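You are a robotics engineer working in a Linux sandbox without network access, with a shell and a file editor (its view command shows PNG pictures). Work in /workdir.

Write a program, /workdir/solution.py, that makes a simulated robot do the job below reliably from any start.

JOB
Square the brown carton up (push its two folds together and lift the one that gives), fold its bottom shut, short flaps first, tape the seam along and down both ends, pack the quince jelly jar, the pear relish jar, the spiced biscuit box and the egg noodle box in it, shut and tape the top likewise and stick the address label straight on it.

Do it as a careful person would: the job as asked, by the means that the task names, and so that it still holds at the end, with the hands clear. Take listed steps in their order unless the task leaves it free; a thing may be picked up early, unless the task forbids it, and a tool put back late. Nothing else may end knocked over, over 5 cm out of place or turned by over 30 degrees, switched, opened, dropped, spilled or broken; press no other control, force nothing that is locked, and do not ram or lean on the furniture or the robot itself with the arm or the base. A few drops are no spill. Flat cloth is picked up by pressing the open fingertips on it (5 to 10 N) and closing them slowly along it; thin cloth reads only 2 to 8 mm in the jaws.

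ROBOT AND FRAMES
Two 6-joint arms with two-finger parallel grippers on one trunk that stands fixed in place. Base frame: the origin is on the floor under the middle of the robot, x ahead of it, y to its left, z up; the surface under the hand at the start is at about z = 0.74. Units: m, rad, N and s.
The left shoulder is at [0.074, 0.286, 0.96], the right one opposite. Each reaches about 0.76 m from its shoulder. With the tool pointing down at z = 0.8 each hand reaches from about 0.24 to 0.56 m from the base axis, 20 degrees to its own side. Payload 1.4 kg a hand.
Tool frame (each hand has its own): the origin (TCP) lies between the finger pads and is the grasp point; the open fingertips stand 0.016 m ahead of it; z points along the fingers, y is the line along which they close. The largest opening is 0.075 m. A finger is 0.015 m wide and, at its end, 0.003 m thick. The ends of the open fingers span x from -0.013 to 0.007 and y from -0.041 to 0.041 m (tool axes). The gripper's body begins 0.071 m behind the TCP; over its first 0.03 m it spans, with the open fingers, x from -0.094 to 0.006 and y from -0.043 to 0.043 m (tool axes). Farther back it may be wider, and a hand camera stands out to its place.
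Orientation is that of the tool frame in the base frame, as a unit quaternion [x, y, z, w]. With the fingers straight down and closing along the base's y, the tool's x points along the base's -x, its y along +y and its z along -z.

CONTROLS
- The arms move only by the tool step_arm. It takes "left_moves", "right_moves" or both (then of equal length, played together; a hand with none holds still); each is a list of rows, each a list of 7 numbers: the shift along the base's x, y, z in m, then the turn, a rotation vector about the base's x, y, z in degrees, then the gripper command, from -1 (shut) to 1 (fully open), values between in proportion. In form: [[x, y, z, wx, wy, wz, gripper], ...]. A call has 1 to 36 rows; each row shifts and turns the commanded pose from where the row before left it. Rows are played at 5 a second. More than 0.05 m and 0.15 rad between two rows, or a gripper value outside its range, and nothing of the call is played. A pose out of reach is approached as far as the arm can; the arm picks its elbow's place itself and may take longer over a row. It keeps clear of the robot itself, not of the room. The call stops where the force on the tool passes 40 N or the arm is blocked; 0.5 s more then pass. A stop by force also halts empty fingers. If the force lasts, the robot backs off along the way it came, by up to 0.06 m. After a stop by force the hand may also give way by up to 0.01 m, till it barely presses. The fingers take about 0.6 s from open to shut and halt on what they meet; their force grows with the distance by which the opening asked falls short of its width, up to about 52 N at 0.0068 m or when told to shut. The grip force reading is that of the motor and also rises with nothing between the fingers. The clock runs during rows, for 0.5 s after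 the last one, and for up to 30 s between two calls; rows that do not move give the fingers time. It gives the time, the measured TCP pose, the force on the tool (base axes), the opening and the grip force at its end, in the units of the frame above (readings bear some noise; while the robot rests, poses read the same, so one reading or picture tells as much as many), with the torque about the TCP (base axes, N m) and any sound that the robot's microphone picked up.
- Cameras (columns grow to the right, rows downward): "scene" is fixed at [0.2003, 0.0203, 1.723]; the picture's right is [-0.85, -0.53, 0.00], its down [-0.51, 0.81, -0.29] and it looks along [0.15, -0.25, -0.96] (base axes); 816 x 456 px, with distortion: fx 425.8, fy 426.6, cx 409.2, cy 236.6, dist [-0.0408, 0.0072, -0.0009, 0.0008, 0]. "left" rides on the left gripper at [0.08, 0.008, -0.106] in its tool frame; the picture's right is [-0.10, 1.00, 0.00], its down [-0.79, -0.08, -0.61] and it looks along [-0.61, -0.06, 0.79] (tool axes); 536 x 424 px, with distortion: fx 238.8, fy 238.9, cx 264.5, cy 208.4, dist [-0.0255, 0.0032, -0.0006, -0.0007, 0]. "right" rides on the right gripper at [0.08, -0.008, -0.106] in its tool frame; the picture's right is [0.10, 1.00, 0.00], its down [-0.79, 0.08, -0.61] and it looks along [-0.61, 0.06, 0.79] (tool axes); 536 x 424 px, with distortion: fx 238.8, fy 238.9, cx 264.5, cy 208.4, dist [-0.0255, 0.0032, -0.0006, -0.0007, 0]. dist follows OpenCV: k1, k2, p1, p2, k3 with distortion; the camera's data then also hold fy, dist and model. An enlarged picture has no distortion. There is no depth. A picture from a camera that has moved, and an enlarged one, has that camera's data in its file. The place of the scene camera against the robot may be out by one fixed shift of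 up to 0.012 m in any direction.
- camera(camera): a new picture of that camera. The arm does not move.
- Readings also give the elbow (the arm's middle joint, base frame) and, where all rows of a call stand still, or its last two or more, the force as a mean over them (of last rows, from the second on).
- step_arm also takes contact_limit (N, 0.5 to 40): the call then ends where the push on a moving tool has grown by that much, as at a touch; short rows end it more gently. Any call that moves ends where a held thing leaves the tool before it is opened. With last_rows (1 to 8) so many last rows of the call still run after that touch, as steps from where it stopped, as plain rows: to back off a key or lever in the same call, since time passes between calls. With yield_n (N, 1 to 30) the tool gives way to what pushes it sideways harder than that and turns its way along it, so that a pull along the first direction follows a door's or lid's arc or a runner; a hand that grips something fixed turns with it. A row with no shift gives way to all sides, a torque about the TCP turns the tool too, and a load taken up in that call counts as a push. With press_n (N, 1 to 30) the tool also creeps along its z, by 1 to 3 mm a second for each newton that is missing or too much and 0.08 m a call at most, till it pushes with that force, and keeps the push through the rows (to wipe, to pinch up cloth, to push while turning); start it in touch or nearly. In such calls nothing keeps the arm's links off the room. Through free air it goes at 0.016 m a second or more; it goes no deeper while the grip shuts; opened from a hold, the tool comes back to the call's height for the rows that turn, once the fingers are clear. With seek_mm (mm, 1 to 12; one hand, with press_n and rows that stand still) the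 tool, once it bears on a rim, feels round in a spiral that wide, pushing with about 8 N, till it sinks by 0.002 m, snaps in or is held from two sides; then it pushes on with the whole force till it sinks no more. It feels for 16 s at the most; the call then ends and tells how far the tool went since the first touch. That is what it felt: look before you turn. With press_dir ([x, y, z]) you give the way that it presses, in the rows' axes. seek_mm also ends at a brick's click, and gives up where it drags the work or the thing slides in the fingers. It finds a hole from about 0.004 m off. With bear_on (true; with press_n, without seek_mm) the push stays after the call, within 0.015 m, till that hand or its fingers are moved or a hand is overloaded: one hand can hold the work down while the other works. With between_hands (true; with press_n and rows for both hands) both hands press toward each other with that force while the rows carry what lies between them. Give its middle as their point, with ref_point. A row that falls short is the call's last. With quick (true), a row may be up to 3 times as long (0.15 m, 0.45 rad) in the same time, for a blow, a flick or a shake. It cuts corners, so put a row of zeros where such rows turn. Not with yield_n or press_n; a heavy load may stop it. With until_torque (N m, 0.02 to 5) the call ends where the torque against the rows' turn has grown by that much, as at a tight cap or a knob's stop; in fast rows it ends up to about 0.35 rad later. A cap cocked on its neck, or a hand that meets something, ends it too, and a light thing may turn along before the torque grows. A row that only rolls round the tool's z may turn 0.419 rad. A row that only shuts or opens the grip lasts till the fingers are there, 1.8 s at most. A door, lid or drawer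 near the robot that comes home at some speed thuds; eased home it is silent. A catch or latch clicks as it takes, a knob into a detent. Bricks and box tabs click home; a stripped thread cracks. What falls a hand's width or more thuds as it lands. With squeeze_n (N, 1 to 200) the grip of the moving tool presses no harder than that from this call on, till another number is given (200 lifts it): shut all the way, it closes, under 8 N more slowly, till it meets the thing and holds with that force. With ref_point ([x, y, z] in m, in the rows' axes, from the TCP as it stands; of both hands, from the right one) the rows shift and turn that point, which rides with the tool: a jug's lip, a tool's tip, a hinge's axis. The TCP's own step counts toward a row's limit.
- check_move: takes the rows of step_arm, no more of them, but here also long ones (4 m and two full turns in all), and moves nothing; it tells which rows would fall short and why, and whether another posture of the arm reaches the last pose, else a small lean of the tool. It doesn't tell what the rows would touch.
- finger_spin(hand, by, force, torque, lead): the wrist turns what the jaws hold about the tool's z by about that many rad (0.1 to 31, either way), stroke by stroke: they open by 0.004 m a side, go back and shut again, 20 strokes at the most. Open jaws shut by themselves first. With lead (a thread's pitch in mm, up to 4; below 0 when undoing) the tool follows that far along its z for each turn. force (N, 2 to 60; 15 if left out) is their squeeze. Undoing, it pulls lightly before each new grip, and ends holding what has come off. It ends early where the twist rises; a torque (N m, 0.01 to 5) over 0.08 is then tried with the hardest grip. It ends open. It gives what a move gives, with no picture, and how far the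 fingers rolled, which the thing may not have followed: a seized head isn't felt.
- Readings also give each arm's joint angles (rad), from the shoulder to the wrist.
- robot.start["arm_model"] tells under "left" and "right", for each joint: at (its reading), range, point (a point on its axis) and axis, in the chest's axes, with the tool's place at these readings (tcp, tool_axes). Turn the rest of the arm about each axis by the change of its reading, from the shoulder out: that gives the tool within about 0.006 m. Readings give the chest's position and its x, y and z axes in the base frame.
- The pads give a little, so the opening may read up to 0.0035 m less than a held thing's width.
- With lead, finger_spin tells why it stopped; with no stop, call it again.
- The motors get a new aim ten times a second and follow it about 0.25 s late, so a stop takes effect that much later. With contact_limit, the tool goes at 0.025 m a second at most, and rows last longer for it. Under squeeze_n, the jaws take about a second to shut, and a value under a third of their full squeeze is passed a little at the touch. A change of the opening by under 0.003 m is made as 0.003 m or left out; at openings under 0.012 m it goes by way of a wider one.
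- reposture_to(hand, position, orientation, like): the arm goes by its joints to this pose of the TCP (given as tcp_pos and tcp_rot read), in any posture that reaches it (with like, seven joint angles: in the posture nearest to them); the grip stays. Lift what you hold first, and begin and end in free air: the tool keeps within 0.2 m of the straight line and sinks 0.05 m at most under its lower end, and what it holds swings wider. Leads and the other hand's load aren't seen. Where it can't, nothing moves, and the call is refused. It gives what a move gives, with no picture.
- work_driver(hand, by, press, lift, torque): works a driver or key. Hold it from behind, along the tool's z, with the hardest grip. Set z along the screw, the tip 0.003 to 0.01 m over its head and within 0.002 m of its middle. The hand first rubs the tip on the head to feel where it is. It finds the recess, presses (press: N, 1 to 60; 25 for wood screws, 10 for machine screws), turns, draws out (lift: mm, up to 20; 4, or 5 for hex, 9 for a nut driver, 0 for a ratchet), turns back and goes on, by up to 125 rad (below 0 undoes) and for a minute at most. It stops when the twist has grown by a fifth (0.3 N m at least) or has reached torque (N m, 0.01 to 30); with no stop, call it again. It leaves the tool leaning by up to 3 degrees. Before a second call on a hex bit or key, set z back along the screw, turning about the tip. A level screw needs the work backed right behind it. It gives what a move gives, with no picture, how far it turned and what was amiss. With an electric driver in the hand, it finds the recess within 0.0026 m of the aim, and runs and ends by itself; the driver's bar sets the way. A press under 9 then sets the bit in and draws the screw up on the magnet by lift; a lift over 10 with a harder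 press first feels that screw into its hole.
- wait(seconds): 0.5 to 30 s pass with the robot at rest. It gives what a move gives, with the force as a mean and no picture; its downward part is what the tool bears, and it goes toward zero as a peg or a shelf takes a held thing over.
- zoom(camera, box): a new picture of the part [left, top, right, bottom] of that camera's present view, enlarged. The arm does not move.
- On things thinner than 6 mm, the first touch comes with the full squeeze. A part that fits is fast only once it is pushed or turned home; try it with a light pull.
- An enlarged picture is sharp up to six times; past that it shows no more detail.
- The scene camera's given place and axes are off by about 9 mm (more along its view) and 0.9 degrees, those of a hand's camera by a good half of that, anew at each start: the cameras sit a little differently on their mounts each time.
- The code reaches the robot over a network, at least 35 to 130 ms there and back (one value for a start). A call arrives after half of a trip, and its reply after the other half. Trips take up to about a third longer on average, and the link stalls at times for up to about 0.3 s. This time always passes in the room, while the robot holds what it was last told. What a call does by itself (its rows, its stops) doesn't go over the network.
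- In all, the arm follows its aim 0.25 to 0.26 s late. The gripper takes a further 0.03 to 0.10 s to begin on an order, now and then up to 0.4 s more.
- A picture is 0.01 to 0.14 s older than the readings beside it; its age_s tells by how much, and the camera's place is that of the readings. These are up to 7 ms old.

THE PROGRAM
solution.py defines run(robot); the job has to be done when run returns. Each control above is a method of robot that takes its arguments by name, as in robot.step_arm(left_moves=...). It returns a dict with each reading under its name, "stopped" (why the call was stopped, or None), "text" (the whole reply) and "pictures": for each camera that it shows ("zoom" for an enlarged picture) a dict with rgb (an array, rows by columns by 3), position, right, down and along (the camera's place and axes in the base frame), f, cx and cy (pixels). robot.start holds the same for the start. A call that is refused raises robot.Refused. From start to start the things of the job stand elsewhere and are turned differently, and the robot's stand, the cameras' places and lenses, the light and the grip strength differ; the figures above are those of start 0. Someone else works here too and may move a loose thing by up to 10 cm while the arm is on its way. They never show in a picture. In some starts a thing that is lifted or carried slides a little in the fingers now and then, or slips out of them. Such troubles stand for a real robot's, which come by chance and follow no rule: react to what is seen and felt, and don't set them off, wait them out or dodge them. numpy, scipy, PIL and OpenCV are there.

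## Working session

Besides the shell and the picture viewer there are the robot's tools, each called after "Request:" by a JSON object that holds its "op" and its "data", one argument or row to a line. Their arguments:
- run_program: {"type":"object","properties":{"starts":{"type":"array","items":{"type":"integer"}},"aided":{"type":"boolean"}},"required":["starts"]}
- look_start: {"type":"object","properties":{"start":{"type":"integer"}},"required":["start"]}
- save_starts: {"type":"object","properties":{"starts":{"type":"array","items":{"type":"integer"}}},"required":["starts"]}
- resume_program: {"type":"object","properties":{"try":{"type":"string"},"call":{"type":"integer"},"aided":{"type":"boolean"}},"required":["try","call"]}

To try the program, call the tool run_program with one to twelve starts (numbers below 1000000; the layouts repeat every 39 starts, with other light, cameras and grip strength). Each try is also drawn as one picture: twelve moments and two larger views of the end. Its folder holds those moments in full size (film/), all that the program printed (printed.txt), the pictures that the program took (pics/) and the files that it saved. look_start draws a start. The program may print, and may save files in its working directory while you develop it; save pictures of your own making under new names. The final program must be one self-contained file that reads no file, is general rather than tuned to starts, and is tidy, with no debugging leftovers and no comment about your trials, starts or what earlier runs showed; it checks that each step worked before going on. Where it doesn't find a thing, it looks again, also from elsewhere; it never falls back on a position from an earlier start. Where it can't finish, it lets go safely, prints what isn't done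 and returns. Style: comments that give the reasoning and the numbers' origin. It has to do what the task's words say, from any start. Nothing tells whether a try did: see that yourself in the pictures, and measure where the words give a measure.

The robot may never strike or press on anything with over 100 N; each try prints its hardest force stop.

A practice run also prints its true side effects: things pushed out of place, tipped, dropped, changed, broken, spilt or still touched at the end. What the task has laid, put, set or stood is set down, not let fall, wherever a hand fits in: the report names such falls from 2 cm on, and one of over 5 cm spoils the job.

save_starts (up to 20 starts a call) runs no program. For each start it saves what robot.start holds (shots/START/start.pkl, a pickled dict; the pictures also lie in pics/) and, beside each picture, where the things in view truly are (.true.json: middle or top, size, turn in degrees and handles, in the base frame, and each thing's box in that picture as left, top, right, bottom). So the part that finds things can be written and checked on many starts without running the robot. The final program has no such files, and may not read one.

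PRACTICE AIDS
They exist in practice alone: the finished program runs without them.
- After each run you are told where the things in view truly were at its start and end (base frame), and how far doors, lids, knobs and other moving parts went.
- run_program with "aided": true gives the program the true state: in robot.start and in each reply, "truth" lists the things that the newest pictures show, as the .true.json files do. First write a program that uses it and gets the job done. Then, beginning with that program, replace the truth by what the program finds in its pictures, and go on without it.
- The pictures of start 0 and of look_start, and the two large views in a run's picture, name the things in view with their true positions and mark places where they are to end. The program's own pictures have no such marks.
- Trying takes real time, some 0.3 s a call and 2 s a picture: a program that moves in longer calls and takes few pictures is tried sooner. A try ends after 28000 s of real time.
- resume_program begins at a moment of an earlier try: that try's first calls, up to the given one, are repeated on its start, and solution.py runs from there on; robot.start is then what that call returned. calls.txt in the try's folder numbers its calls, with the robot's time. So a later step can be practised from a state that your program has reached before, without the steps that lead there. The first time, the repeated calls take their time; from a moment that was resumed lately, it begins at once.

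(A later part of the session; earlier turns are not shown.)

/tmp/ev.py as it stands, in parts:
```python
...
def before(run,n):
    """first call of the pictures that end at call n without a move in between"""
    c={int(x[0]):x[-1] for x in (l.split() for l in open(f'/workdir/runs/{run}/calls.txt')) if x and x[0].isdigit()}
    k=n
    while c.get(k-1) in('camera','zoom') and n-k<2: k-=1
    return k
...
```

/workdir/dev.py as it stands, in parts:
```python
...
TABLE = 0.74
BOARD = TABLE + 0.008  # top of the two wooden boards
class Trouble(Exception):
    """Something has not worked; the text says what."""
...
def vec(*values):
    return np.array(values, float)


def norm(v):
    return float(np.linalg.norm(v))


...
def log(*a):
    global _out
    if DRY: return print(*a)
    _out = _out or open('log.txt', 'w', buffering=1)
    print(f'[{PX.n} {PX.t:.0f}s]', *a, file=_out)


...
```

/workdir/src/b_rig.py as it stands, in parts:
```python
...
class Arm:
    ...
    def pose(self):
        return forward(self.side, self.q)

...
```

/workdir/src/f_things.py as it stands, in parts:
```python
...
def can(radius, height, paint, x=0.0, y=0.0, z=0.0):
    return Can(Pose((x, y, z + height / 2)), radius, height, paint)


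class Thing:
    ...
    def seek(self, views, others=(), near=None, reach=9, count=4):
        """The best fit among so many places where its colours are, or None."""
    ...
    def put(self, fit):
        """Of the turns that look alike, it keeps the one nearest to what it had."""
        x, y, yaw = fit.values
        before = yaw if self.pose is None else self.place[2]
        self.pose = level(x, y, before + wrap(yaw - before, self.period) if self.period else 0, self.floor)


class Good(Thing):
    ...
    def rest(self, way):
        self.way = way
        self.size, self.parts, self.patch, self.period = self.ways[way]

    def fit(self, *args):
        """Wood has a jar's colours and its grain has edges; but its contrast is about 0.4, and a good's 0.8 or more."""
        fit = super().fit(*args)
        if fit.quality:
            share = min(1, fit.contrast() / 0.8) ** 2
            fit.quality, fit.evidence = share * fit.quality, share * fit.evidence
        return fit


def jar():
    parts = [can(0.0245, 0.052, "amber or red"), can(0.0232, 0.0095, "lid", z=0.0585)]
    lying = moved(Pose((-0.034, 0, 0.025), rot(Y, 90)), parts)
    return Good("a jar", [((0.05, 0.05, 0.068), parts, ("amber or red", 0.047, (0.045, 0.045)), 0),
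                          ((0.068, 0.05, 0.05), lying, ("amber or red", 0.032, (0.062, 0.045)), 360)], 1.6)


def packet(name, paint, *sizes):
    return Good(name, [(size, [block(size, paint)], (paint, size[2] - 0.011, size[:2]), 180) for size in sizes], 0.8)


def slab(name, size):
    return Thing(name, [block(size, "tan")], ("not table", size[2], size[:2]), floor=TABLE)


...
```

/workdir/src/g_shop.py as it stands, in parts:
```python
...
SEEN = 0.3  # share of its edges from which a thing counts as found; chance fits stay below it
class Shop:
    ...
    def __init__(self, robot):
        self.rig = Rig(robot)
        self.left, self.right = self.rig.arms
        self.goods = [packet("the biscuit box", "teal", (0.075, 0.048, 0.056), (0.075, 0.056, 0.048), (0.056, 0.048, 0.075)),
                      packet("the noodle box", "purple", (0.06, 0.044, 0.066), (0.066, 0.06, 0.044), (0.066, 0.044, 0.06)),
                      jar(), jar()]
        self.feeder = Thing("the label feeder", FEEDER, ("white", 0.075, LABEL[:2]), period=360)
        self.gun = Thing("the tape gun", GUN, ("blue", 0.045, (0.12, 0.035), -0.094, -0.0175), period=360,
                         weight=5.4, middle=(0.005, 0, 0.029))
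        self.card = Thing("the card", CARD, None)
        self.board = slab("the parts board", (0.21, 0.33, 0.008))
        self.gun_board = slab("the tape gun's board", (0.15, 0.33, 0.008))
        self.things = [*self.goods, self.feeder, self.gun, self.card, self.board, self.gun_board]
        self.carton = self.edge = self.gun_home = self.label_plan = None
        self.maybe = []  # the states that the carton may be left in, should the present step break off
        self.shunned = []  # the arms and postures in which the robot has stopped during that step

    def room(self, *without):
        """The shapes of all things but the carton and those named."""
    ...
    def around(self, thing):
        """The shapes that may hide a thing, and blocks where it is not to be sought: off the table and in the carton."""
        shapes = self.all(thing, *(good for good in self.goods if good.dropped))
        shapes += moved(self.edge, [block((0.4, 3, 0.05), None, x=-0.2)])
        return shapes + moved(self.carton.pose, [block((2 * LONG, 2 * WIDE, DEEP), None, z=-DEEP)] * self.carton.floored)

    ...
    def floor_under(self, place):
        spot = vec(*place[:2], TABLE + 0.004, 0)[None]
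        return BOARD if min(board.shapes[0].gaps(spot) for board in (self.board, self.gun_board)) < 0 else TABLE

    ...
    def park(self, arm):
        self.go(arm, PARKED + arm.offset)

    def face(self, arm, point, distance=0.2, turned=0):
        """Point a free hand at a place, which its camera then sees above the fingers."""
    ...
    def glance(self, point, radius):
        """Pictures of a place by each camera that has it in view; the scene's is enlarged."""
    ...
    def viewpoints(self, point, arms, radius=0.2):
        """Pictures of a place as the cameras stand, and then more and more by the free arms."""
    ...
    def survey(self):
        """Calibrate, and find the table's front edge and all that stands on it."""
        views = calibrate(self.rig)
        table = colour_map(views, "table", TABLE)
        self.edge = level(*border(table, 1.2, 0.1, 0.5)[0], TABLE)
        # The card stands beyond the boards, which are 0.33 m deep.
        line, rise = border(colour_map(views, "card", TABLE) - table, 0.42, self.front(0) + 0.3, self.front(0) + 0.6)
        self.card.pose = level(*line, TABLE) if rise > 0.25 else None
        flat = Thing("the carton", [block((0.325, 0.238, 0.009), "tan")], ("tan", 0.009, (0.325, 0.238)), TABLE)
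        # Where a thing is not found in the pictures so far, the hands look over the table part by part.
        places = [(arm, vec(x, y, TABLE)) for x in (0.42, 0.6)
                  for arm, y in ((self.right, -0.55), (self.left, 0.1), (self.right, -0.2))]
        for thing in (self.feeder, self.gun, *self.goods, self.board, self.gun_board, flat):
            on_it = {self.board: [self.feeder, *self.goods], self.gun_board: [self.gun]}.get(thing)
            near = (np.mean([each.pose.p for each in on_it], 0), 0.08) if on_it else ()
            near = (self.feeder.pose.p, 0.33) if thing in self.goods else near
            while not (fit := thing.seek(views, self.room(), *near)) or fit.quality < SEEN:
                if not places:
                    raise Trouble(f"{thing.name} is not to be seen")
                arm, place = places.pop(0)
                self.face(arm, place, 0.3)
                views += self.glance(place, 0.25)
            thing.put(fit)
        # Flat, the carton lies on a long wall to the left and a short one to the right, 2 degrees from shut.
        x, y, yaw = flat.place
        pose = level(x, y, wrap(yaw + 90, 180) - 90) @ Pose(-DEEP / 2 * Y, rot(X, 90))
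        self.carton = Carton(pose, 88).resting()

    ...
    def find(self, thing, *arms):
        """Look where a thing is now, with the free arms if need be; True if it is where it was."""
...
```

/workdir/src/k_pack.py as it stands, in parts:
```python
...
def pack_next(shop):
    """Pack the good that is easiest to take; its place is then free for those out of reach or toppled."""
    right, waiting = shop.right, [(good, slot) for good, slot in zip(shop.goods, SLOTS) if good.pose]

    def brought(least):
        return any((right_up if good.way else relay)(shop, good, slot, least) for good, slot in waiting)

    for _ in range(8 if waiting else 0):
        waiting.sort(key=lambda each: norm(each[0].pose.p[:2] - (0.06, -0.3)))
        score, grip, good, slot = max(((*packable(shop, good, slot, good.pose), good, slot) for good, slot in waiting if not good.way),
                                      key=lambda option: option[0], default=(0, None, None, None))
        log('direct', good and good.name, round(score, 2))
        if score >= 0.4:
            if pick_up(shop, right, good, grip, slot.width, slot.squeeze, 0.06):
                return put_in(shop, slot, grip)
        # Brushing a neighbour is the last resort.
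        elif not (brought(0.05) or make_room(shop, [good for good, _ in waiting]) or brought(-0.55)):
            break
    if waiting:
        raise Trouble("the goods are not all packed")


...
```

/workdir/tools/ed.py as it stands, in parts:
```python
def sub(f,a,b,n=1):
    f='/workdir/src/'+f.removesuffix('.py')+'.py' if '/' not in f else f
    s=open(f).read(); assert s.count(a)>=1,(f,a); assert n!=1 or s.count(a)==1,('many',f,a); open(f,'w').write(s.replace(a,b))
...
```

```bash
cd /workdir; sed -n 1,215p src/j_tape.py; cat tools/mkfinal.py
```

```text
# ---------------------------------------------------------------- picking up and setting down

def lost_load(arm):
    return arm.load and abs(arm.width - arm.girth) > 0.006


def check_load(arm):
    if lost_load(arm):
        raise Trouble(f"{arm.load.name} has slipped")


def close_on(shop, arm, thing, grip, opening, width, squeeze):
    """Shut a hand on a thing that is so wide, with a grip (the tool's pose in its frame); False if the thing has moved."""
    rig = shop.rig

    def hand(back=0.0):
        return thing.pose @ grip @ Pose(-back * Z)

    shop.go(arm, hand(0.055), grip=opening)
    if not shop.find(thing, arm):
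        return False
    if norm(arm.pose.p - hand().p) > 0.07:
        shop.go(arm, hand(0.055))
    rig.move(arm, hand(0.03), step=0.015)
    rig.settle(arm)
    rig.move(arm, hand(), step=0.01)
    rig.settle(arm)
    try:
        # Shut at full speed, a finger that meets the thing first would strike it.
        rig.move(arm, arm.target, grip=width - 0.004, rows=7, squeeze_n=squeeze)
    except Stopped as stop:
        # A thing that turns square to the jaws comes free of them for a moment.
        if "left the tool" not in str(stop):
            raise
    rig.move(arm, arm.target, grip=0, rows=3)
    shop.note("grip", thing.pose.p)
    return True


def open_from(shop, arm, thing, opening):
    shop.rig.move(arm, arm.target, grip=opening, rows=5)
    shop.rig.move(arm, arm.target @ Pose(-0.055 * Z), step=0.015)
    shop.find(thing, arm)


def pick_up(shop, arm, thing, grip, width, squeeze, lift, twist=0):
    """Grip a thing and lift it; False if that has to be tried anew.

    The hand may come turned by twist about the upright, as the jaws turn a light thing square to them."""
    twisted, opening = Pose(R=rot(Z, twist)) @ grip, min(WIDEST, width + 0.026)
    if not close_on(shop, arm, thing, twisted, opening, width, squeeze):
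        return False
    if abs(arm.width - width) >= 0.006:
        open_from(shop, arm, thing, opening)
        return False
    # The jaws centre it and turn it square to them; the hand's other errors stay.
    hand = thing.pose @ twisted
    arm.carry(thing, grip.inv() + (arm.pose.inv() @ hand.p) * (1, 0, 1))
    arm.source, arm.girth, thing.pose = hand @ grip.inv(), arm.width, None
    shop.rig.move(arm, arm.target, rows=2)
    shop.rig.move(arm, arm.target + lift * Z, step=0.012)
    check_load(arm)
    return True


def set_down(shop, arm, pose, above=0.05):
    """Lower the held thing onto its place, let that take the weight, and let go."""
    rig, thing, tool = shop.rig, arm.load, pose @ arm.hold.inv()
    shop.go(arm, tool + above * Z)
    check_load(arm)
    rig.settle(arm)
    rig.move(arm, tool + 0.01 * Z, step=0.015)
    rig.move(arm, tool, step=0.004)
    arm.carry(None)
    thing.pose, thing.floor = pose, pose.p[2]
    rig.play({arm: [arm.goal] * 3})
    arm.grip = arm.width - 0.004
    shop.note("down", thing.pose.p)
    rig.move(arm, tool, grip=min(WIDEST, arm.width + 0.024), rows=7)
    rig.move(arm, tool @ Pose(-0.055 * Z), step=0.015)


# ---------------------------------------------------------------- the tape gun
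# Only with the tool's x toward the roller can the wrist lean the gun as far as the work needs.
# The wrist does not roll far enough to take it so as it lies, so it is turned on its board first.

HANDLE = 0.024
WORKING = Pose((-0.057, -0.0175, 0.027), axes(-Z, x=X))
TURNING = [Pose((-0.08, -0.0175, 0.027), rot(Y, -tilt) @ axes(-Z, x=-X)) for tilt in (0, 15, 30)]


def grasp_stations(pose, grip):
    return [(pose @ grip, 0.05), (pose @ grip @ Pose(-0.055 * Z), 0.05), (pose @ grip + 0.03 * Z, 0.05)]


def swing_gun(shop):
    """A gun that has fallen out of reach is swung about its heavy roll, till its handle points at the robot.

    To get there, the hand leans across the handle, as little as it can, and holds it by its edges."""
    right, gun, opening = shop.right, shop.gun, 0.058
    to_go = wrap(bearing(right, gun.pose.p) - gun.place[2])

    def swung(by):
        return gun.pose @ Pose(R=rot(Z, by))

    def stations(grip, by):
        return [(gun.pose @ grip, opening, *gun.shapes[1:]),
                *((swung(angle) @ grip @ Pose(-back * Z), opening) for angle, back in ((0, 0.055), (by, 0), (by, 0.055)))]

    boxes, options = shop.all(gun, shop.gun_board), []
    for across in (0, 15, 25, 33, 40):
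        for along, askew, tilt, roll, most in itertools.product((-0.06, -0.08, -0.13), (0, 20, -20), range(-45, 46, 15), (0, 180), (60, 35)):
            grip = Pose((along, -0.0175, 0.03), rot(X, math.copysign(across, to_go)) @ lean(askew, tilt, roll))
            by = float(np.clip(to_go, -most, most))
            options.append(((grip, by), stations(grip, by)))
        if shop.rank(right, options, boxes)[0] > 0.6:
            break
    grip, by = shop.choose(right, options, boxes)
    log('SWING', round(by), across, grip.p[0], grip.R[:, 2].round(2), grip.R[:, 1].round(2))
    if close_on(shop, right, gun, grip, opening, HANDLE, 20):
        shop.rig.move(right, *(swung(angle) @ grip for angle in steps(0, by, 6)), step=0.012)
        gun.pose = swung(by)
        shop.note("swung", gun.pose.p)
        open_from(shop, right, gun, opening)


def shift_gun(shop, places, then=()):
    """Lay the gun on the best of the places, where the grips then will be within reach."""
    right, gun, boxes = shop.right, shop.gun, shop.all(shop.gun, shop.gun_board)
    grips = [grip for grip in [*TURNING, WORKING] if shop.rank(right, [(grip, grasp_stations(gun.pose, grip))], boxes)[0] > 0]
    if not grips:
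        return swing_gun(shop)
    grip, place = shop.choose(right, [((grip, place), grasp_stations(gun.pose, grip) + [station for each in (grip, *then)
                                                                                      for station in grasp_stations(place, each)])
                                      for grip in grips for place in places], boxes)
    if pick_up(shop, right, gun, grip, HANDLE, 200, 0.025):
        set_down(shop, right, place, 0.025)


def take_gun(shop):
    right, gun, board = shop.right, shop.gun, shop.gun_board.pose
    if right.load:
        return
    shop.find(gun, right)
    shop.gun_home = shop.gun_home or gun.pose
    # With 0.15 rad left to the elbow, the arm is 5 mm from its full length.
    for room in (0.15, 0.15, 0.15, 0.05, 0.05, 0.05, 0.05):
        if gun.floor < BOARD or min(right.room(inverse(1, pose)) for pose, _ in grasp_stations(gun.pose, WORKING)) < room:
            shift_gun(shop, [level(*(board @ (along * Y))[:2], yaw, BOARD) @ Pose(-vec(*HUB, 0))
                             for yaw in range(20, 76, 5) for along in (-0.06, -0.03, 0, 0.03, 0.06)], [WORKING])
        elif pick_up(shop, right, gun, WORKING, HANDLE, 200, 0.055):
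            return
    raise Trouble("the right hand does not get hold of the tape gun")


def lay_gun_down(shop):
    if shop.right.load:
        set_down(shop, shop.right, shop.right.source)


def return_gun(shop):
    for _ in range(4):
        shop.find(shop.gun, shop.right)
        off = shop.gun_home.inv() @ shop.gun.pose
        if norm(off.p) < 0.02 and abs(heading(off.R[:, 0])) < 12:
            return
        shift_gun(shop, [shop.gun_home])
    raise Trouble("the tape gun is not back in its place")


# ---------------------------------------------------------------- taping
# A station of the roller is its x and z in the rim's frame, how far the gun leans from level
# toward the right, and the force along x and z. Tape sticks where the roller presses with 3 N
# or more; it rips as it comes off the roll, and snaps on the blade as the gun is lifted away.

ON_TOP, ON_END = SHEET / 2 + 0.01, LONG + SHEET + 0.01
TOP_LEAN, END_LEAN = 60, 116


def gun_hand(shop, x, z, tilt):
    return shop.carton.pose @ Pose((x, 0, z), rot(Y, tilt) @ rot(X, 90)) @ Pose(-ROLLER) @ shop.right.hold.inv()


def roll(shop, *stations):
    """Take the roller from the first station through the others; True if tape came off."""
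    right, rows = shop.right, []
    for start, end in zip(np.array(stations), np.array(stations[1:])):
        count = max(2, (np.abs(end - start) / (0.008, 0.008, 5, 2, 2)).max())
        rows += [start + share * (end - start) for share in steps(0, 1, 1 / count)]
    shop.rig.play({right: [right.solve(gun_hand(shop, *row[:3])) for row in rows]},
                  {right: [(right.hold @ ROLLER, shop.carton.pose.R @ vec(row[3], 0, row[4])) for row in rows]})
    log('ROLL', np.round(stations[-1], 3), (shop.carton.pose.inv() @ (right.pose @ right.hold @ ROLLER)).round(3), (right.felt(right.hold @ ROLLER) @ shop.carton.pose.R).round(1))
    return "rip" in shop.rig.heard


def bring_gun(shop, x, z, tilt):
    """Hold the roller at a station, and look how the gun lies in the jaws."""
    shop.go(shop.right, gun_hand(shop, x, z, tilt))
    check_load(shop.right)
    shop.see_held(shop.right)
    shop.rig.move(shop.right, gun_hand(shop, x, z, tilt), rows=2)
    shop.rig.settle(shop.right)


def cut(shop, x, tilt):
    roll(shop, (x, ON_TOP, tilt, 0, -7), (x, ON_TOP, tilt, 0, 0), (x, ON_TOP + 0.02, tilt, 0, 0))
    shop.rig.move(shop.right, gun_hand(shop, x, 0.08, tilt), gun_hand(shop, x + 0.12, 0.11, tilt), step=0.016)


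def tape_seam(shop):
    """Roll tape along the seam; the left hand makes way once the roller holds the flaps down."""
    rig, left = shop.rig, shop.left
    start, end = LONG - 0.009, 0.006 - LONG
"""mkfinal.py [out] : the library without the dev hooks"""
import glob,re,sys,ast,builtins,symtable
DOC='''"""Square a flat carton up, fold and tape its bottom, pack it, fold and tape its top, and label it.

The cameras and the arms' joint offsets are calibrated first. All things are then found, and
followed throughout, by fitting their outlines to the pictures. Every step checks its result, and
one that breaks off is begun again from the state that the cameras then show.
"""
'''
src=''.join(open(f).read() for f in sorted(glob.glob('/workdir/src/[a-y]_*.py')))
out=[]
for l in src.split('\n'):
    s=l.strip()
    if re.match(r'(shop\.note\(|log\(|keep\(|SCORES\.|troubled\(|self\.fit = fit$)',s): continue
    out.append(l.replace('self.score, key =','_, key =').replace('fit = self.fit = ','fit = '))
src=DOC+'\n'.join(out)
dst=sys.argv[1] if len(sys.argv)>1 else '/workdir/solution.py'
open(dst,'w').write(src)
tree=ast.parse(src)
top=symtable.symtable(src,'s','exec'); defined={s.get_name() for s in top.get_symbols() if s.is_assigned() or s.is_imported() or s.is_namespace()}
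used=set()
def walk(t):
    for s in t.get_symbols():
        n=s.get_name()
        if s.is_referenced() and (s.is_global() or t is top):
            used.add(n)
            if n not in defined and not hasattr(builtins,n): print('UNDEFINED',n,'in',t.get_name())
    for c in t.get_children(): walk(c)
walk(top)
print('unused globals:',sorted(defined-used-{'run'}))
attrs={n.attr for n in ast.walk(tree) if isinstance(n,ast.Attribute) and isinstance(n.ctx,ast.Load)}
for c in ast.walk(tree):
    if isinstance(c,ast.ClassDef):
        for f in c.body:
            if isinstance(f,ast.FunctionDef) and not f.name.startswith('__') and f.name not in attrs: print('unused method',c.name,f.name)
print('stored only:',sorted({n.attr for n in ast.walk(tree) if isinstance(n,ast.Attribute) and isinstance(n.ctx,ast.Store)}-attrs))
for f in ast.walk(tree):
    if isinstance(f,ast.FunctionDef):
        st={n.id for n in ast.walk(f) if isinstance(n,ast.Name) and isinstance(n.ctx,ast.Store)}|{a.arg for a in f.args.args}
        ld={n.id for n in ast.walk(f) if isinstance(n,ast.Name) and isinstance(n.ctx,ast.Load)}
        if st-ld-{'_','self'}: print('unused locals',f.name,st-ld-{'_','self'})
print(len(src.split('\n')),'lines; longest',max(map(len,src.split('\n'))))
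```

```bash
cd /workdir; cat src/z_dev.py; cat tools/dry.py | head -150; cat exp/s1.py; cat mk.sh
```

```text
# ================================================================ dev harness
import glob, json, os, pickle, sys, types, traceback, time
np.set_printoptions(precision=4, suppress=True, linewidth=190)
DRY = False
_out = None


def log(*a):
    global _out
    if DRY: return print(*a)
    _out = _out or open('log.txt', 'w', buffering=1)
    print(f'[{PX.n} {PX.t:.0f}s]', *a, file=_out)


def felt(self, at=TIP):
    """The force that the hand exerts at a point given in tool axes."""
    points, spins, tool = chain(self.side, self.q)
    levers = np.cross(spins, tool @ at - points)
    return np.linalg.lstsq(levers / FRICTION[:, None], self.strain() / FRICTION, rcond=None)[0]
Arm.felt = felt


class Proxy:
    def __init__(s, robot):
        s.r, s.start, s.n, s.T, s.t, s.Refused = robot, robot.start, 0, {}, robot.start['time_s'], robot.Refused
        s.note(robot.start)

    def note(s, rep):
        s.now = {x['name'].replace('brown carton ', ''): x for x in rep.get('truth') or []}
        s.T.update(s.now); s.t = rep.get('time_s', s.t); s.last = rep

    def __getattr__(s, name):
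        def call(**kw):
            rep = getattr(s.r, name)(**kw); s.n += 1; s.note(rep)
            t = rep['text']
            if rep.get('stopped'): log('   STOP', rep['stopped'][:150], where())
            if 'out of reach' in t and name == 'step_arm':
                i = t.index('out of reach'); log('   SHORT', t[max(0, i - 12):i + 270].replace('\n', ' '), where())
            if rep.get('heard'): log('   SOUND', str(rep['heard'])[:70], where())
            return rep
        return call


def where(n=2):
    skip = ('call', 'play', 'move', 'where', '_choose', 'choose', '_see', 'note', '_note', 'settle', '_find')
    return '<' + ' '.join(f'{f.name}:{f.lineno}' for f in [f for f in traceback.extract_stack() if f.name not in skip][::-1][:n]) + '>'


def _register():
    m = sys.modules.setdefault('sol', types.ModuleType('sol'))
    for k, v in list(globals().items()):
        if isinstance(v, type) and v.__module__ in (__name__, 'builtins', 'sol') and k not in dir(__builtins__):
            v.__module__ = 'sol'; setattr(m, k, v)


def ck(name, shop):
    if DRY: return
    _register(); rig = shop.rig; r = rig.robot; rig.robot = shop.fit = None
    for v in rig.lenses.values(): v.rgb = None
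    pickle.dump((shop, name, r.n, r.T), open(f'ck_{r.n:04d}_{r.t:.1f}_{name}.pkl', 'wb')); rig.robot = r
    log(f'== ck {name}')


def truth_text():
    s = ''; x = PX.now.get('brown carton')
    if x: s += f" C={x['centre']} yaw={x['yaw']:.0f} tilt={x['tilt']}"
    for n, x in sorted(PX.now.items()):
        if 'now' in x: s += f" {''.join(w[0] for w in n.split())}={x['now']:.0f}"
    return s


def keep(view, tag):
    if not DRY: cv2.imwrite(f'k{PX.n:04d}_{tag}.jpg', view.rgb[..., ::-1], [cv2.IMWRITE_JPEG_QUALITY, 88])
    return view


def keep_fit(fit, shapes, tag):
    tiles = []
    for o in getattr(fit, 'outlines', [])[-4:]:
        v = o.view; s = 400 / max(v.size); img = cv2.resize(v.rgb, None, fx=s, fy=s, interpolation=cv2.INTER_AREA)
        for p, r in zip((v.project(o.place(shapes)[o.kept]) + .5) * s - .5, o.rim):
            if abs(p).max() < 900: cv2.circle(img, (int(p[0] * 16), int(p[1] * 16)), 16, (255, 0, 0) if r else (0, 80, 255), -1, cv2.LINE_AA, 4)
        t = np.zeros((400, 400, 3), np.uint8); t[:img.shape[0], :img.shape[1]] = img; tiles.append(t)
    if tiles: cv2.imwrite(f'k{PX.n:04d}_{tag}.jpg', np.hstack(tiles)[..., ::-1], [cv2.IMWRITE_JPEG_QUALITY, 88])


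def _note(self, tag, point=None):
    s = ''
    for a in self.rig.arms:
        s += f' {a.name[0]}: F={a.felt().round(1)} err={(1000 * (a.pose.p - a.target.p)).round()} w={a.width:.4f}'
    if not DRY:
        lens = self.rig.preview(); p = self.carton.pose @ (-0.03 * Z) if point is None else point; u = lens.project(p); h = 0.2 * lens.f / norm(p - lens.pose.p)
        box = np.r_[np.maximum(u - h, 0), np.minimum(u + h, lens.size)]
        if (box[2:] - box[:2]).min() > 20: keep(self.rig.look(None, box), tag.replace(' ', '_'))
    log('NOTE', tag, s, truth_text())
Shop.note = _note
_see0, _choose0, _find0 = Shop.see_carton, Shop.choose, Shop.find


def _see(self, *a, **k):
    if DRY:
        self.carton = (k.get('guesses') or [self.carton])[0]; return self.carton
    before, t0 = self.carton, time.process_time()
    try: return _see0(self, *a, **k)
    finally:
        c, f = self.carton, self.fit
        keep_fit(f, f.carton.shapes, 'fit')
        log(f'SEE q={f.quality:.2f} n={len(getattr(f,"outlines",[]))} {time.process_time() - t0:.0f}s d={(1000 * (c.pose.p - before.pose.p)[:2]).round()} p={c.pose.p.round(3)} yaw={heading(c.pose.R[:, 0]):.1f} skew={c.skew:.1f} folds={[round(v) for v in c.folds.values()]} |', truth_text(), where(1))


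def why(self, arm, stations, boxes=None, mate=True):
    names = {id(CHEST): 'chest', id(TABLE_TOP): 'table'}; out = []
    mates = mate if isinstance(mate, list) else [self.mate(arm) if mate else None]
    for k, (pose, width, *touched) in enumerate(stations):
        others = mates[k % len(mates)]
        q = inverse(arm.side, pose); r = arm.room(q)
        if q is None: out.append((-9, f's{k}:far')); continue
        j = np.minimum(q - RANGE[:, 0], RANGE[:, 1] - q).argmin(); out.append((r / 0.15, f's{k}:J{j + 1} {r:.2f}'))
        out.append(((0.012+min(1,5)*CHEST.gaps(arm_balls(arm, q - arm.offset, width)[0]).min()) / 0.012, f"s{k}:chest+12 {0.012+CHEST.gaps(arm_balls(arm, q - arm.offset, width)[0]).min():.3f}"))
        for b in (self.room() if boxes is None else boxes):
            g = b.gaps(arm_balls(arm, q, width)[0]).min(); out.append((g / 0.012, f's{k}:{names.get(id(b), b.paint)} {g:.3f}'))
        for i, b in enumerate([TABLE_TOP, *touched]):
            g = clearance(arm, q, [], None, width, [b]); out.append((g / 0.012, f's{k}:touch{i - 1} {g:.3f}'))
        if others is not None: g = clearance(arm, q, [], others, width); out.append((g / 0.012, f's{k}:mate {g:.3f}'))
    out.sort(); return out[0][0], ', '.join(t for _, t in out[:3])


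def _choose(self, arm, options, *a, **k):
    t = time.time(); options = list(options)
    try: key = _choose0(self, arm, options, *a, **k)
    except Trouble:
        rooms = [min(arm.room(inverse(arm.side, s[0])) for s in st) for _, st in options]
        for w in sorted(why(self, arm, options[i][1], *a, **k) for i in np.argsort(rooms)[-12:])[-3:]: log('  WHY', w[1], where(1))
        raise
    st = [s for kk, s in options if kk is key][0]; R = st[0][0].R
    log(f'choose {arm.name[0]} {self.score:.2f} #{[kk is key for kk, s in options].index(True)}/{len(options)} az={heading(R[:, 2]):.0f} tilt={math.degrees(math.acos(-R[2, 2])):.0f} x={R[:, 0].round(1)} {time.time() - t:.1f}s', why(self, arm, st, *a, **k)[1] if self.score < 0.9 else '', where(1))
    SCORES.append((where(2), self.score)); return key


def _find(self, thing, *a):
    if DRY: return True
    before = thing.place; r = _find0(self, thing, *a)
    log(f'FIND {thing.name} q={self.fit.quality:.2f}', thing.place.round(3), 'moved', ((thing.place - before) * (1000, 1000, 1)).round(), where(1)); return r
Shop.see_carton, Shop.choose, Shop.find = _see, _choose, _find
_held0 = Shop.see_held


def _held(self, arm):
    if DRY: return True
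    hold, thing = arm.hold, arm.load; r = _held0(self, arm); f = self.fit
    keep_fit(f, moved(arm.pose @ Pose((f.values[0], 0, f.values[1]), rot(Y, f.values[2])) @ hold, thing.parts), 'held')
    log(f'HELD q={f.quality:.2f} n={len(getattr(f,"outlines",[]))} slid={(f.values * (1000, 1000, 1)).round(1)} +-{(f.doubt * (1000, 1000, 1)).round(1)} w={arm.width:.4f} F={arm.felt().round(1)}', where(1)); return r
Shop.see_held = _held
SCORES = []
RESUME = '*'


def troubled(shop):
    if DRY: raise
    log('TROUBLE', traceback.format_exc()[-330:].replace('\n', ' | '))
    if shop.carton: shop.note('trouble')
_carry0, _run0 = carry_out, run
UNTIL = None


def carry_out(shop, step):
    try: ok = _carry0(shop, step)
    except Exception:
        if DRY: raise
        log(traceback.format_exc()); print('CRASH in', step.__name__, traceback.format_exc()[-300:]); raise SystemExit
    ck(step.__name__, shop)
    if step.__name__ == UNTIL: raise SystemExit
    return ok


def run(robot):
    global PX
    PX = Proxy(robot)
    try: _run0(PX)
    except SystemExit: pass
    print(f'call {PX.n} t={PX.t:.0f}')
"""dry.py [-v] [layouts...] : run solution.py on a kinematic mock with perception bypassed"""
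import sys,pickle,runpy,os,io,contextlib,traceback,collections
exec(open('/workdir/tools/lay.py').read().split("if __name__")[0])
class Mock:
    class Refused(Exception): pass
    def __init__(s,n):
        s.start=pickle.load(open(f'/workdir/shots/{n}/start.pkl','rb')); s.t=0
        s.pose={h:Pose(s.start[h+'_tcp_pos'],Rotation.from_quat(s.start[h+'_tcp_rot']).as_matrix()) for h in('left','right')}; s.g={'left':1,'right':1}
    def rep(s,**k):
        r=dict(s.start); r.update(stopped=None,text='',time_s=round(s.t,1),heard=None)
        for h,sd in(('left',-1),('right',1)):
            arm=getattr(s.shop,h); q=arm.goal-arm.sag(arm.goal)
            r[h+'_joint angles']=np.insert(q,2,0).tolist(); r[h+'_tcp_pos']=s.pose[h].p.tolist(); r[h+'_tcp_rot']=Rotation.from_matrix(s.pose[h].R).as_quat().tolist(); r[h+'_gripper_width']=max((s.g[h]+1)*0.0375,getattr(arm,'mock_w',0.003))
        r.update(k); return r
    def step_arm(s,**kw):
        for h in('left','right'):
            for r in kw.get(h+'_moves',[]):
                assert norm(r[:3])<=0.05 and norm(np.radians(r[3:6]))<=0.15 and abs(r[6])<=1
                s.pose[h]=Pose(s.pose[h].p+r[:3],turn(np.radians(r[3:6]))@s.pose[h].R); s.g[h]=r[6]
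        s.t+=0.5+0.2*max(len(kw.get(h+'_moves',[])) for h in('left','right')); return s.rep()
    def wait(s,seconds): s.t+=seconds; return s.rep()
    def camera(s,camera): return s.rep(pictures={camera:s.start['pictures'][camera]})
    def zoom(s,camera,box): return s.rep(pictures={'zoom':s.start['pictures'][camera]})
BOARDS={5:(0.5,0.14,-90),11:(0.365,-0.005,101),25:(0.47,0.16,-90),36:(0.43,0.08,-90)}
def fake_survey(G,n,mk):
    def survey(s):
        mk.shop=s; o=layout(n); lv=G['level']; rng=np.random.default_rng(n)
        B=lv(*BOARDS[n],TABLE) if n in BOARDS else lv(*o['B'].p[:2],heading(o['B'].R[:,0]),TABLE)
        s.board.pose=B; T=o['T']; yaw=heading(B.R[:,0])
        for th,nm,d in zip(s.goods,('spiced biscuit box','egg noodle box','pear relish jar','quince jelly jar'),((-0.052,-0.044),(0.057,-0.045),(0.047,-0.13),(-0.048,-0.13))):
            p=T[nm]['centre'] if nm in T else B@vec(*d,0); th.pose=lv(*p[:2],yaw,BOARD)
        s.feeder.pose=lv(*(B@vec(0,0.075,0))[:2],yaw+90,BOARD)
        g=(o['G'].p[0],o['G'].p[1],heading(o['G'].R[:,0])) if 'G' in o else (B.p[0]+rng.uniform(-0.02,0.02),B.p[1]-rng.uniform(0.575,0.63),rng.uniform(-8,10))
        s.gun.pose=lv(*g,BOARD); s.gun_board.pose=lv(g[0],g[1],g[2]+90,TABLE)
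        e=B.p[0]-rng.uniform(0.18,0.21); s.edge=lv(e,0,0,TABLE); s.card.pose=lv(e+0.39,B.p[1]-0.3,0,TABLE)
        K=o['K']; s.carton=G['Carton'](lv(*(K@vec(0.0675,0,0))[:2],heading(K.R[:,0]))@G['Pose'](-0.0505*Y,rot(X,90)),88).resting()
        s.rig.play({a:G['joint_line'](a.side,a.goal,G['PARKED']) for a in s.rig.arms})
    return survey
def one(n,verbose):
    g=runpy.run_path(os.environ.get('SOL','/workdir/dev.py')); G=g['run'].__globals__; G['DRY']=True; mk=Mock(n); S=G['Shop']
    S.survey=fake_survey(G,n,mk); G['Arm'].strain=lambda s: np.zeros(6)
    if os.path.exists('/workdir/tools/drypatch.py'): exec(open('/workdir/tools/drypatch.py').read(),G)
    buf=io.StringIO(); err=None
    try:
        with contextlib.redirect_stdout(sys.stdout if verbose else buf): g['run'](mk)
    except Exception as e: err=(traceback.format_exc()[-500:] if type(e).__name__!='Trouble' else f'{e} '+' '.join(f'{f.name}:{f.lineno}' for f in traceback.extract_tb(e.__traceback__)[3:]))
    return n,err,mk.t,G['SCORES']
if __name__=='__main__':
    os.makedirs('/tmp/dry',exist_ok=True); os.chdir('/tmp/dry'); v='-v' in sys.argv; ns=[int(a) for a in sys.argv[1:] if a!='-v'] or range(39)
    import multiprocessing as mp
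    res=[one(n,v) for n in ns] if len(ns)==1 else mp.get_context('fork').Pool(2).starmap(one,[(n,v) for n in ns],1)
    low=collections.defaultdict(list)
    errs=collections.defaultdict(list)
    for n,err,t,sc in res:
        if err: errs[err if 'File' in err else __import__('re').sub(r'\[.*?\]','[]',err)].append(n)
    for e,l in errs.items(): print('FAIL',l,e.replace('_choose','').replace('the ',''))
    for n,err,t,sc in res:
        for w,s in sc: low[w].append((round(s,2),n))
    print('ok',sum(not r[1] for r in res),'of',len(res),'time',round(np.mean([r[2] for r in res])))
    for w,l in low.items():
      if min(l)[0]<float(os.environ.get('LOW',0.9)): print(w,'median',np.median([s for s,_ in l]).round(2),'worst',' '.join(f'{s}({n})' for s,n in sorted(l)[:5]))
#!/bin/bash
# mk.sh exp/file.py : library + dev harness + experiment -> solution.py
cd /workdir; cat src/[a-y]_*.py src/z_dev.py "$@" > solution.py; python3 -m py_compile solution.py && echo built
```

```bash
cd /workdir; grep -h "FIND" runs/059_start*/log.txt runs/056_start*/log.txt | grep -v "gun\|feeder" | python3 -c "
import sys,re,numpy as np,collections
D=collections.defaultdict(list)
for l in sys.stdin:
    m=re.match(r'\[(\d+) \d+s\] FIND (.*) q=([\d.]+) \[(.*?)\] moved \[(.*?)\] <(\w+)',l)
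    mv=[float(x) for x in re.findall(r'-?\d+\.?\d*',m[5])]
    D[m[2],m[6],np.hypot(*mv[:2])>15].append(float(m[3]))
for k,v in sorted(D.items()): print(k,len(v),np.percentile(v,[0,10,50,100]).round(2))
"; grep -n "dropped" src/*.py
```

```text
('a jar', 'close_on', np.False_) 86 [0.32 0.35 0.55 0.77]
('a jar', 'close_on', np.True_) 107 [0.3  0.33 0.38 0.78]
('a jar', 'find_goods', np.False_) 167 [0.31 0.41 0.57 0.88]
('a jar', 'find_goods', np.True_) 27 [0.3  0.32 0.35 0.67]
('a jar', 'open_from', np.False_) 24 [0.32 0.32 0.37 0.42]
('a jar', 'open_from', np.True_) 6 [0.31 0.32 0.4  0.43]
('a jar', 'pick_up', np.False_) 33 [0.43 0.46 0.56 0.69]
('the biscuit box', 'close_on', np.False_) 28 [0.36 0.5  0.63 0.91]
('the biscuit box', 'find_goods', np.False_) 84 [0.51 0.57 0.71 0.93]
('the biscuit box', 'find_goods', np.True_) 1 [0.69 0.69 0.69 0.69]
('the biscuit box', 'pick_up', np.False_) 20 [0.5  0.53 0.66 0.89]
('the label', 'lay_label', np.False_) 18 [0.36 0.42 0.48 0.58]
('the label', 'lay_label', np.True_) 1 [0.51 0.51 0.51 0.51]
('the label', 'seen', np.False_) 22 [0.59 0.66 0.82 0.93]
('the label', 'seen', np.True_) 2 [0.79 0.8  0.84 0.88]
('the noodle box', 'close_on', np.False_) 24 [0.58 0.61 0.74 0.93]
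('the noodle box', 'find_goods', np.False_) 66 [0.45 0.57 0.76 0.92]
('the noodle box', 'find_goods', np.True_) 2 [0.63 0.65 0.72 0.82]
('the noodle box', 'pick_up', np.False_) 19 [0.61 0.66 0.77 0.91]
('the noodle box', 'pick_up', np.True_) 1 [0.7 0.7 0.7 0.7]
src/f_things.py:33:        self.pose, self.dropped = None, False
src/f_things.py:80:    """A thing to be packed, which may topple if it is dropped.
src/g_shop.py:64:        shapes = self.all(thing, *(good for good in self.goods if good.dropped))
src/k_pack.py:220:def find_dropped(shop, good):
src/k_pack.py:237:    good.dropped = False
src/k_pack.py:241:    for good in sorted((good for good in shop.goods if good.pose), key=lambda good: good.dropped):
src/k_pack.py:243:            if not good.dropped:
src/k_pack.py:246:            good.dropped = True  # or knocked over by one that was
src/k_pack.py:247:        if good.dropped:
src/k_pack.py:248:            find_dropped(shop, good)
src/m_job.py:49:            thing.dropped = True
```

```bash
cd /workdir; cat tools/ed.py; python3 - <<'EOF'
exec(open('/workdir/tools/ed.py').read())
import re
for f in ('f_things','g_shop','k_pack','m_job'):
    p=f'/workdir/src/{f}.py'; s=open(p).read(); s=s.replace('.dropped','.astray'); open(p,'w').write(s)
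p='/workdir/src/k_pack.py'; s=open(p).read(); i=s.index('def find_dropped')
s=s[:i]+'''def find_astray(shop, good):
    """Seek a good that has fallen or been moved, over more and more of the table.

    From afar, tape and card can look like a jar, so what is found is then looked at from all sides."""
    last, others = good.pose, shop.around(good)

    def nearer(point):
        return shop.left if point[1] > -0.15 else shop.right

    for arm, place in [(nearer(last.p), last.p), *shop.lookouts]:
        with contextlib.suppress(Trouble):
            shop.face(arm, place, 0.3)
        views = shop.glance(place, 0.35)
        shop.park(arm)
        if good.seek_ways(views, others, shop.floor_under, last.p, 0.5, 0.7 * SEEN):
            point = good.pose.p
            *_, views = shop.viewpoints(point, [nearer(point)])
            shop.park(nearer(point))
            if good.seek_ways(views, others, shop.floor_under, point, 0.06, 1.2 * SEEN):
                good.astray = False
                return
            others = others + [can(0.03, 0.04, None, *point)]
    good.pose = last
    raise Trouble(f"{good.name} is not to be seen")


def find_goods(shop):
    for good in shop.goods:
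        try:
            if good.pose and not good.astray:
                shop.find(good, shop.left)
        except Trouble:
            good.astray = True  # knocked over by one that fell
    shop.park(shop.left)
    for good in shop.goods:
        if good.pose and good.astray:
            find_astray(shop, good)
'''
open(p,'w').write(s)
sub('k_pack','''    for _ in range(8 if waiting else 0):
        waiting.sort''','''    for _ in range(8 if waiting else 0):
        if any(good.astray for good, _ in waiting):
            shop.park(right)
            find_goods(shop)
        waiting.sort''')
sub('f_things','''            fit.quality, fit.evidence = share * fit.quality, share * fit.evidence
        return fit
''','''            fit.quality, fit.evidence = share * fit.quality, share * fit.evidence
        return fit

    def seek_ways(self, views, others, floor_under, near, reach, least):
        """Put it on the face and in the place that fit the views best; False if no fit's quality is above least."""
        found = []
        for way, self.floor in itertools.product(range(len(self.ways)), (BOARD, TABLE)):
            self.rest(way)
            fit = self.seek(views, others, near, reach, 6)
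            if fit and fit.quality > least and floor_under(fit.values) == self.floor:
                found.append((fit.quality + 0.03 * (way == 0), way, self.floor, fit))
        log('WAYS', reach, [(round(f[0], 2), f[1], f[3].values.round(3).tolist(), round(f[3].evidence, 2)) for f in sorted(found, key=lambda f: -f[0])])
        if found:
            _, way, self.floor, fit = max(found, key=lambda each: each[0])
            self.rest(way)
            self.put(fit)
        return bool(found)
''')
sub('g_shop','''        self.carton = self.edge = self.gun_home = self.label_plan = None
''','''        self.carton = self.edge = self.gun_home = self.label_plan = None
        # Where a thing is not found at once, the hands look over the table part by part.
        self.lookouts = [(arm, vec(x, y, TABLE)) for x in (0.42, 0.6)
                         for arm, y in ((self.right, -0.55), (self.left, 0.1), (self.right, -0.2))]
''')
sub('g_shop','''        # Where a thing is not found in the pictures so far, the hands look over the table part by part.
        places = [(arm, vec(x, y, TABLE)) for x in (0.42, 0.6)
                  for arm, y in ((self.right, -0.55), (self.left, 0.1), (self.right, -0.2))]
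''','''        places = list(self.lookouts)
''')
sub('g_shop','''                thing.put(fit)
                return norm(fit.values[:2] - before[:2]) < 0.015
''','''                thing.put(fit)
                thing.astray = norm(fit.values[:2] - before[:2]) > 0.015
                return not thing.astray
''')
EOF
grep -n "astray" src/*.py; sed -n 1,269p src/b_rig.py | grep -n "class \|def " 
```

```text
def sub(f,a,b,n=1):
    f='/workdir/src/'+f.removesuffix('.py')+'.py' if '/' not in f else f
    s=open(f).read(); assert s.count(a)>=1,(f,a); assert n!=1 or s.count(a)==1,('many',f,a); open(f,'w').write(s.replace(a,b))
def cut(f,a,b,new):
    f='/workdir/src/'+f.removesuffix('.py')+'.py' if '/' not in f else f
    s=open(f).read(); i=s.index(a); j=s.index(b,i+1) if b else len(s); open(f,'w').write(s[:i]+new+s[j:])
src/f_things.py:33:        self.pose, self.astray = None, False
src/g_shop.py:67:        shapes = self.all(thing, *(good for good in self.goods if good.astray))
src/g_shop.py:242:                thing.astray = norm(fit.values[:2] - before[:2]) > 0.015
src/g_shop.py:243:                return not thing.astray
src/k_pack.py:206:        if any(good.astray for good, _ in waiting):
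src/k_pack.py:223:def find_astray(shop, good):
src/k_pack.py:242:                good.astray = False
src/k_pack.py:252:            if good.pose and not good.astray:
src/k_pack.py:255:            good.astray = True  # knocked over by one that fell
src/k_pack.py:258:        if good.pose and good.astray:
src/k_pack.py:259:            find_astray(shop, good)
src/m_job.py:49:            thing.astray = True
15:class Arm:
18:    def __init__(self, name):
28:    def carry(self, thing, hold=None):
34:    def take_reading(self, reply):
40:    def sag(self, q):
45:    def q(self):
49:    def pose(self):
53:    def tip(self):
57:    def target(self):
60:    def forget_aim(self):
67:    def room(self, q):
73:    def solve(self, pose):
79:    def line(self, *poses, step=0.025, rows=1):
88:    def aim_for(self, q, push):
102:    def correct(self):
109:    def strain(self):
116:class Rig:
119:    def __init__(self, robot):
131:    def play(self, paths, forces=None, grips=None, **options):
170:    def take_aim(self, arm):
182:    def move(self, arm, *poses, force=None, grip=None, step=0.025, rows=1, **options):
187:    def settle(self, *arms, within=0.0012):
197:    def aimed(self, view, arm):
203:    def preview(self, arm=None):
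207:    def look(self, arm=None, box=None):
217:def rows_along(side, way, step=0.035):
226:def joint_line(side, start, end, step=0.035):
232:class View:
235:    def __init__(self, picture, arm=None):
248:    def blockers(self):
254:    def project(self, points):
266:    def sight(self, pixels):
```

```bash
cd /workdir; sed -n 196,262p src/k_pack.py; sed -n 76,112p src/f_things.py; sed -n 38,62p src/m_job.py; ls runs | tail -3
```

```text
def pack_next(shop):
    """Pack the good that is easiest to take; its place is then free for those out of reach or toppled."""
    right, waiting = shop.right, [(good, slot) for good, slot in zip(shop.goods, SLOTS) if good.pose]

    def brought(least):
        return any((right_up if good.way else relay)(shop, good, slot, least) for good, slot in waiting)

    for _ in range(8 if waiting else 0):
        if any(good.astray for good, _ in waiting):
            shop.park(right)
            find_goods(shop)
        waiting.sort(key=lambda each: norm(each[0].pose.p[:2] - (0.06, -0.3)))
        score, grip, good, slot = max(((*packable(shop, good, slot, good.pose), good, slot) for good, slot in waiting if not good.way),
                                      key=lambda option: option[0], default=(0, None, None, None))
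        log('direct', good and good.name, round(score, 2))
        if score >= 0.4:
            if pick_up(shop, right, good, grip, slot.width, slot.squeeze, 0.06):
                return put_in(shop, slot, grip)
        # Brushing a neighbour is the last resort.
        elif not (brought(0.05) or make_room(shop, [good for good, _ in waiting]) or brought(-0.55)):
            break
    if waiting:
        raise Trouble("the goods are not all packed")


def find_astray(shop, good):
    """Seek a good that has fallen or been moved, over more and more of the table.

    From afar, tape and card can look like a jar, so what is found is then looked at from all sides."""
    last, others = good.pose, shop.around(good)

    def nearer(point):
        return shop.left if point[1] > -0.15 else shop.right

    for arm, place in [(nearer(last.p), last.p), *shop.lookouts]:
        with contextlib.suppress(Trouble):
            shop.face(arm, place, 0.3)
        views = shop.glance(place, 0.35)
        shop.park(arm)
        if good.seek_ways(views, others, shop.floor_under, last.p, 0.5, 0.7 * SEEN):
            point = good.pose.p
            *_, views = shop.viewpoints(point, [nearer(point)])
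            shop.park(nearer(point))
            if good.seek_ways(views, others, shop.floor_under, point, 0.06, 1.2 * SEEN):
                good.astray = False
                return
            others = others + [can(0.03, 0.04, None, *point)]
    good.pose = last
    raise Trouble(f"{good.name} is not to be seen")


def find_goods(shop):
    for good in shop.goods:
        try:
            if good.pose and not good.astray:
                shop.find(good, shop.left)
        except Trouble:
            good.astray = True  # knocked over by one that fell
    shop.park(shop.left)
    for good in shop.goods:
        if good.pose and good.astray:
            find_astray(shop, good)
        self.pose = level(x, y, before + wrap(yaw - before, self.period) if self.period else 0, self.floor)


class Good(Thing):
    """A thing to be packed, which may topple if it is dropped.

    ways are how it can rest, upright first, each as its size, parts, patch and period. In the others
    it is righted by a quarter turn about its y axis that brings x to the top, or by two such turns."""

    def __init__(self, name, ways, weight):
        super().__init__(name, None, None, weight=weight)
        self.ways = ways
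        self.rest(0)

    def rest(self, way):
        self.way = way
        self.size, self.parts, self.patch, self.period = self.ways[way]

    def fit(self, *args):
        """Wood has a jar's colours and its grain has edges; but its contrast is about 0.4, and a good's 0.8 or more."""
        fit = super().fit(*args)
        if fit.quality:
            share = min(1, fit.contrast() / 0.8) ** 2
            fit.quality, fit.evidence = share * fit.quality, share * fit.evidence
        return fit

    def seek_ways(self, views, others, floor_under, near, reach, least):
        """Put it on the face and in the place that fit the views best; False if no fit's quality is above least."""
        found = []
        for way, self.floor in itertools.product(range(len(self.ways)), (BOARD, TABLE)):
            self.rest(way)
            fit = self.seek(views, others, near, reach, 6)
            if fit and fit.quality > least and floor_under(fit.values) == self.floor:
                found.append((fit.quality + 0.03 * (way == 0), way, self.floor, fit))
        log('WAYS', reach, [(round(f[0], 2), f[1], f[3].values.round(3).tolist(), round(f[3].evidence, 2)) for f in sorted(found, key=lambda f: -f[0])])
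        if found:
            _, way, self.floor, fit = max(found, key=lambda each: each[0])
    rig = shop.rig
    # The jaws get a second to show if they still hold their load.
    with contextlib.suppress(Stopped):
        rig.play({arm: [arm.q] * 5 for arm in rig.arms},
                 grips={arm: min(WIDEST, arm.width + 0.014) for arm in rig.arms if not arm.load})
    for arm in rig.arms:
        arm.pinch = None
        if lost_load(arm):
            thing, fell = arm.load, arm.pose @ arm.hold
            thing.pose = level(*fell.p[:2], heading(fell.R[:, 0]), thing.floor)
            arm.carry(None)
            thing.astray = True
            if thing in shop.goods and (np.abs(shop.carton.pose.inv() @ fell.p) < (LONG, WIDE, 9)).all():
                print(f"{thing.name} has fallen into the carton")
                thing.pose = None
    for arm in sorted(rig.arms, key=lambda arm: -arm.pose.p[2]):
        shop.back_off(arm)
    for arm in sorted(rig.arms, key=lambda arm: bool(arm.load)):
        if arm.load and arm.source:
            set_down(shop, arm, arm.source)
        shop.park(arm)


def take_stock(shop):
    """Look at all that a trouble may have changed."""
059_start44
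059_start45
059_start50
```

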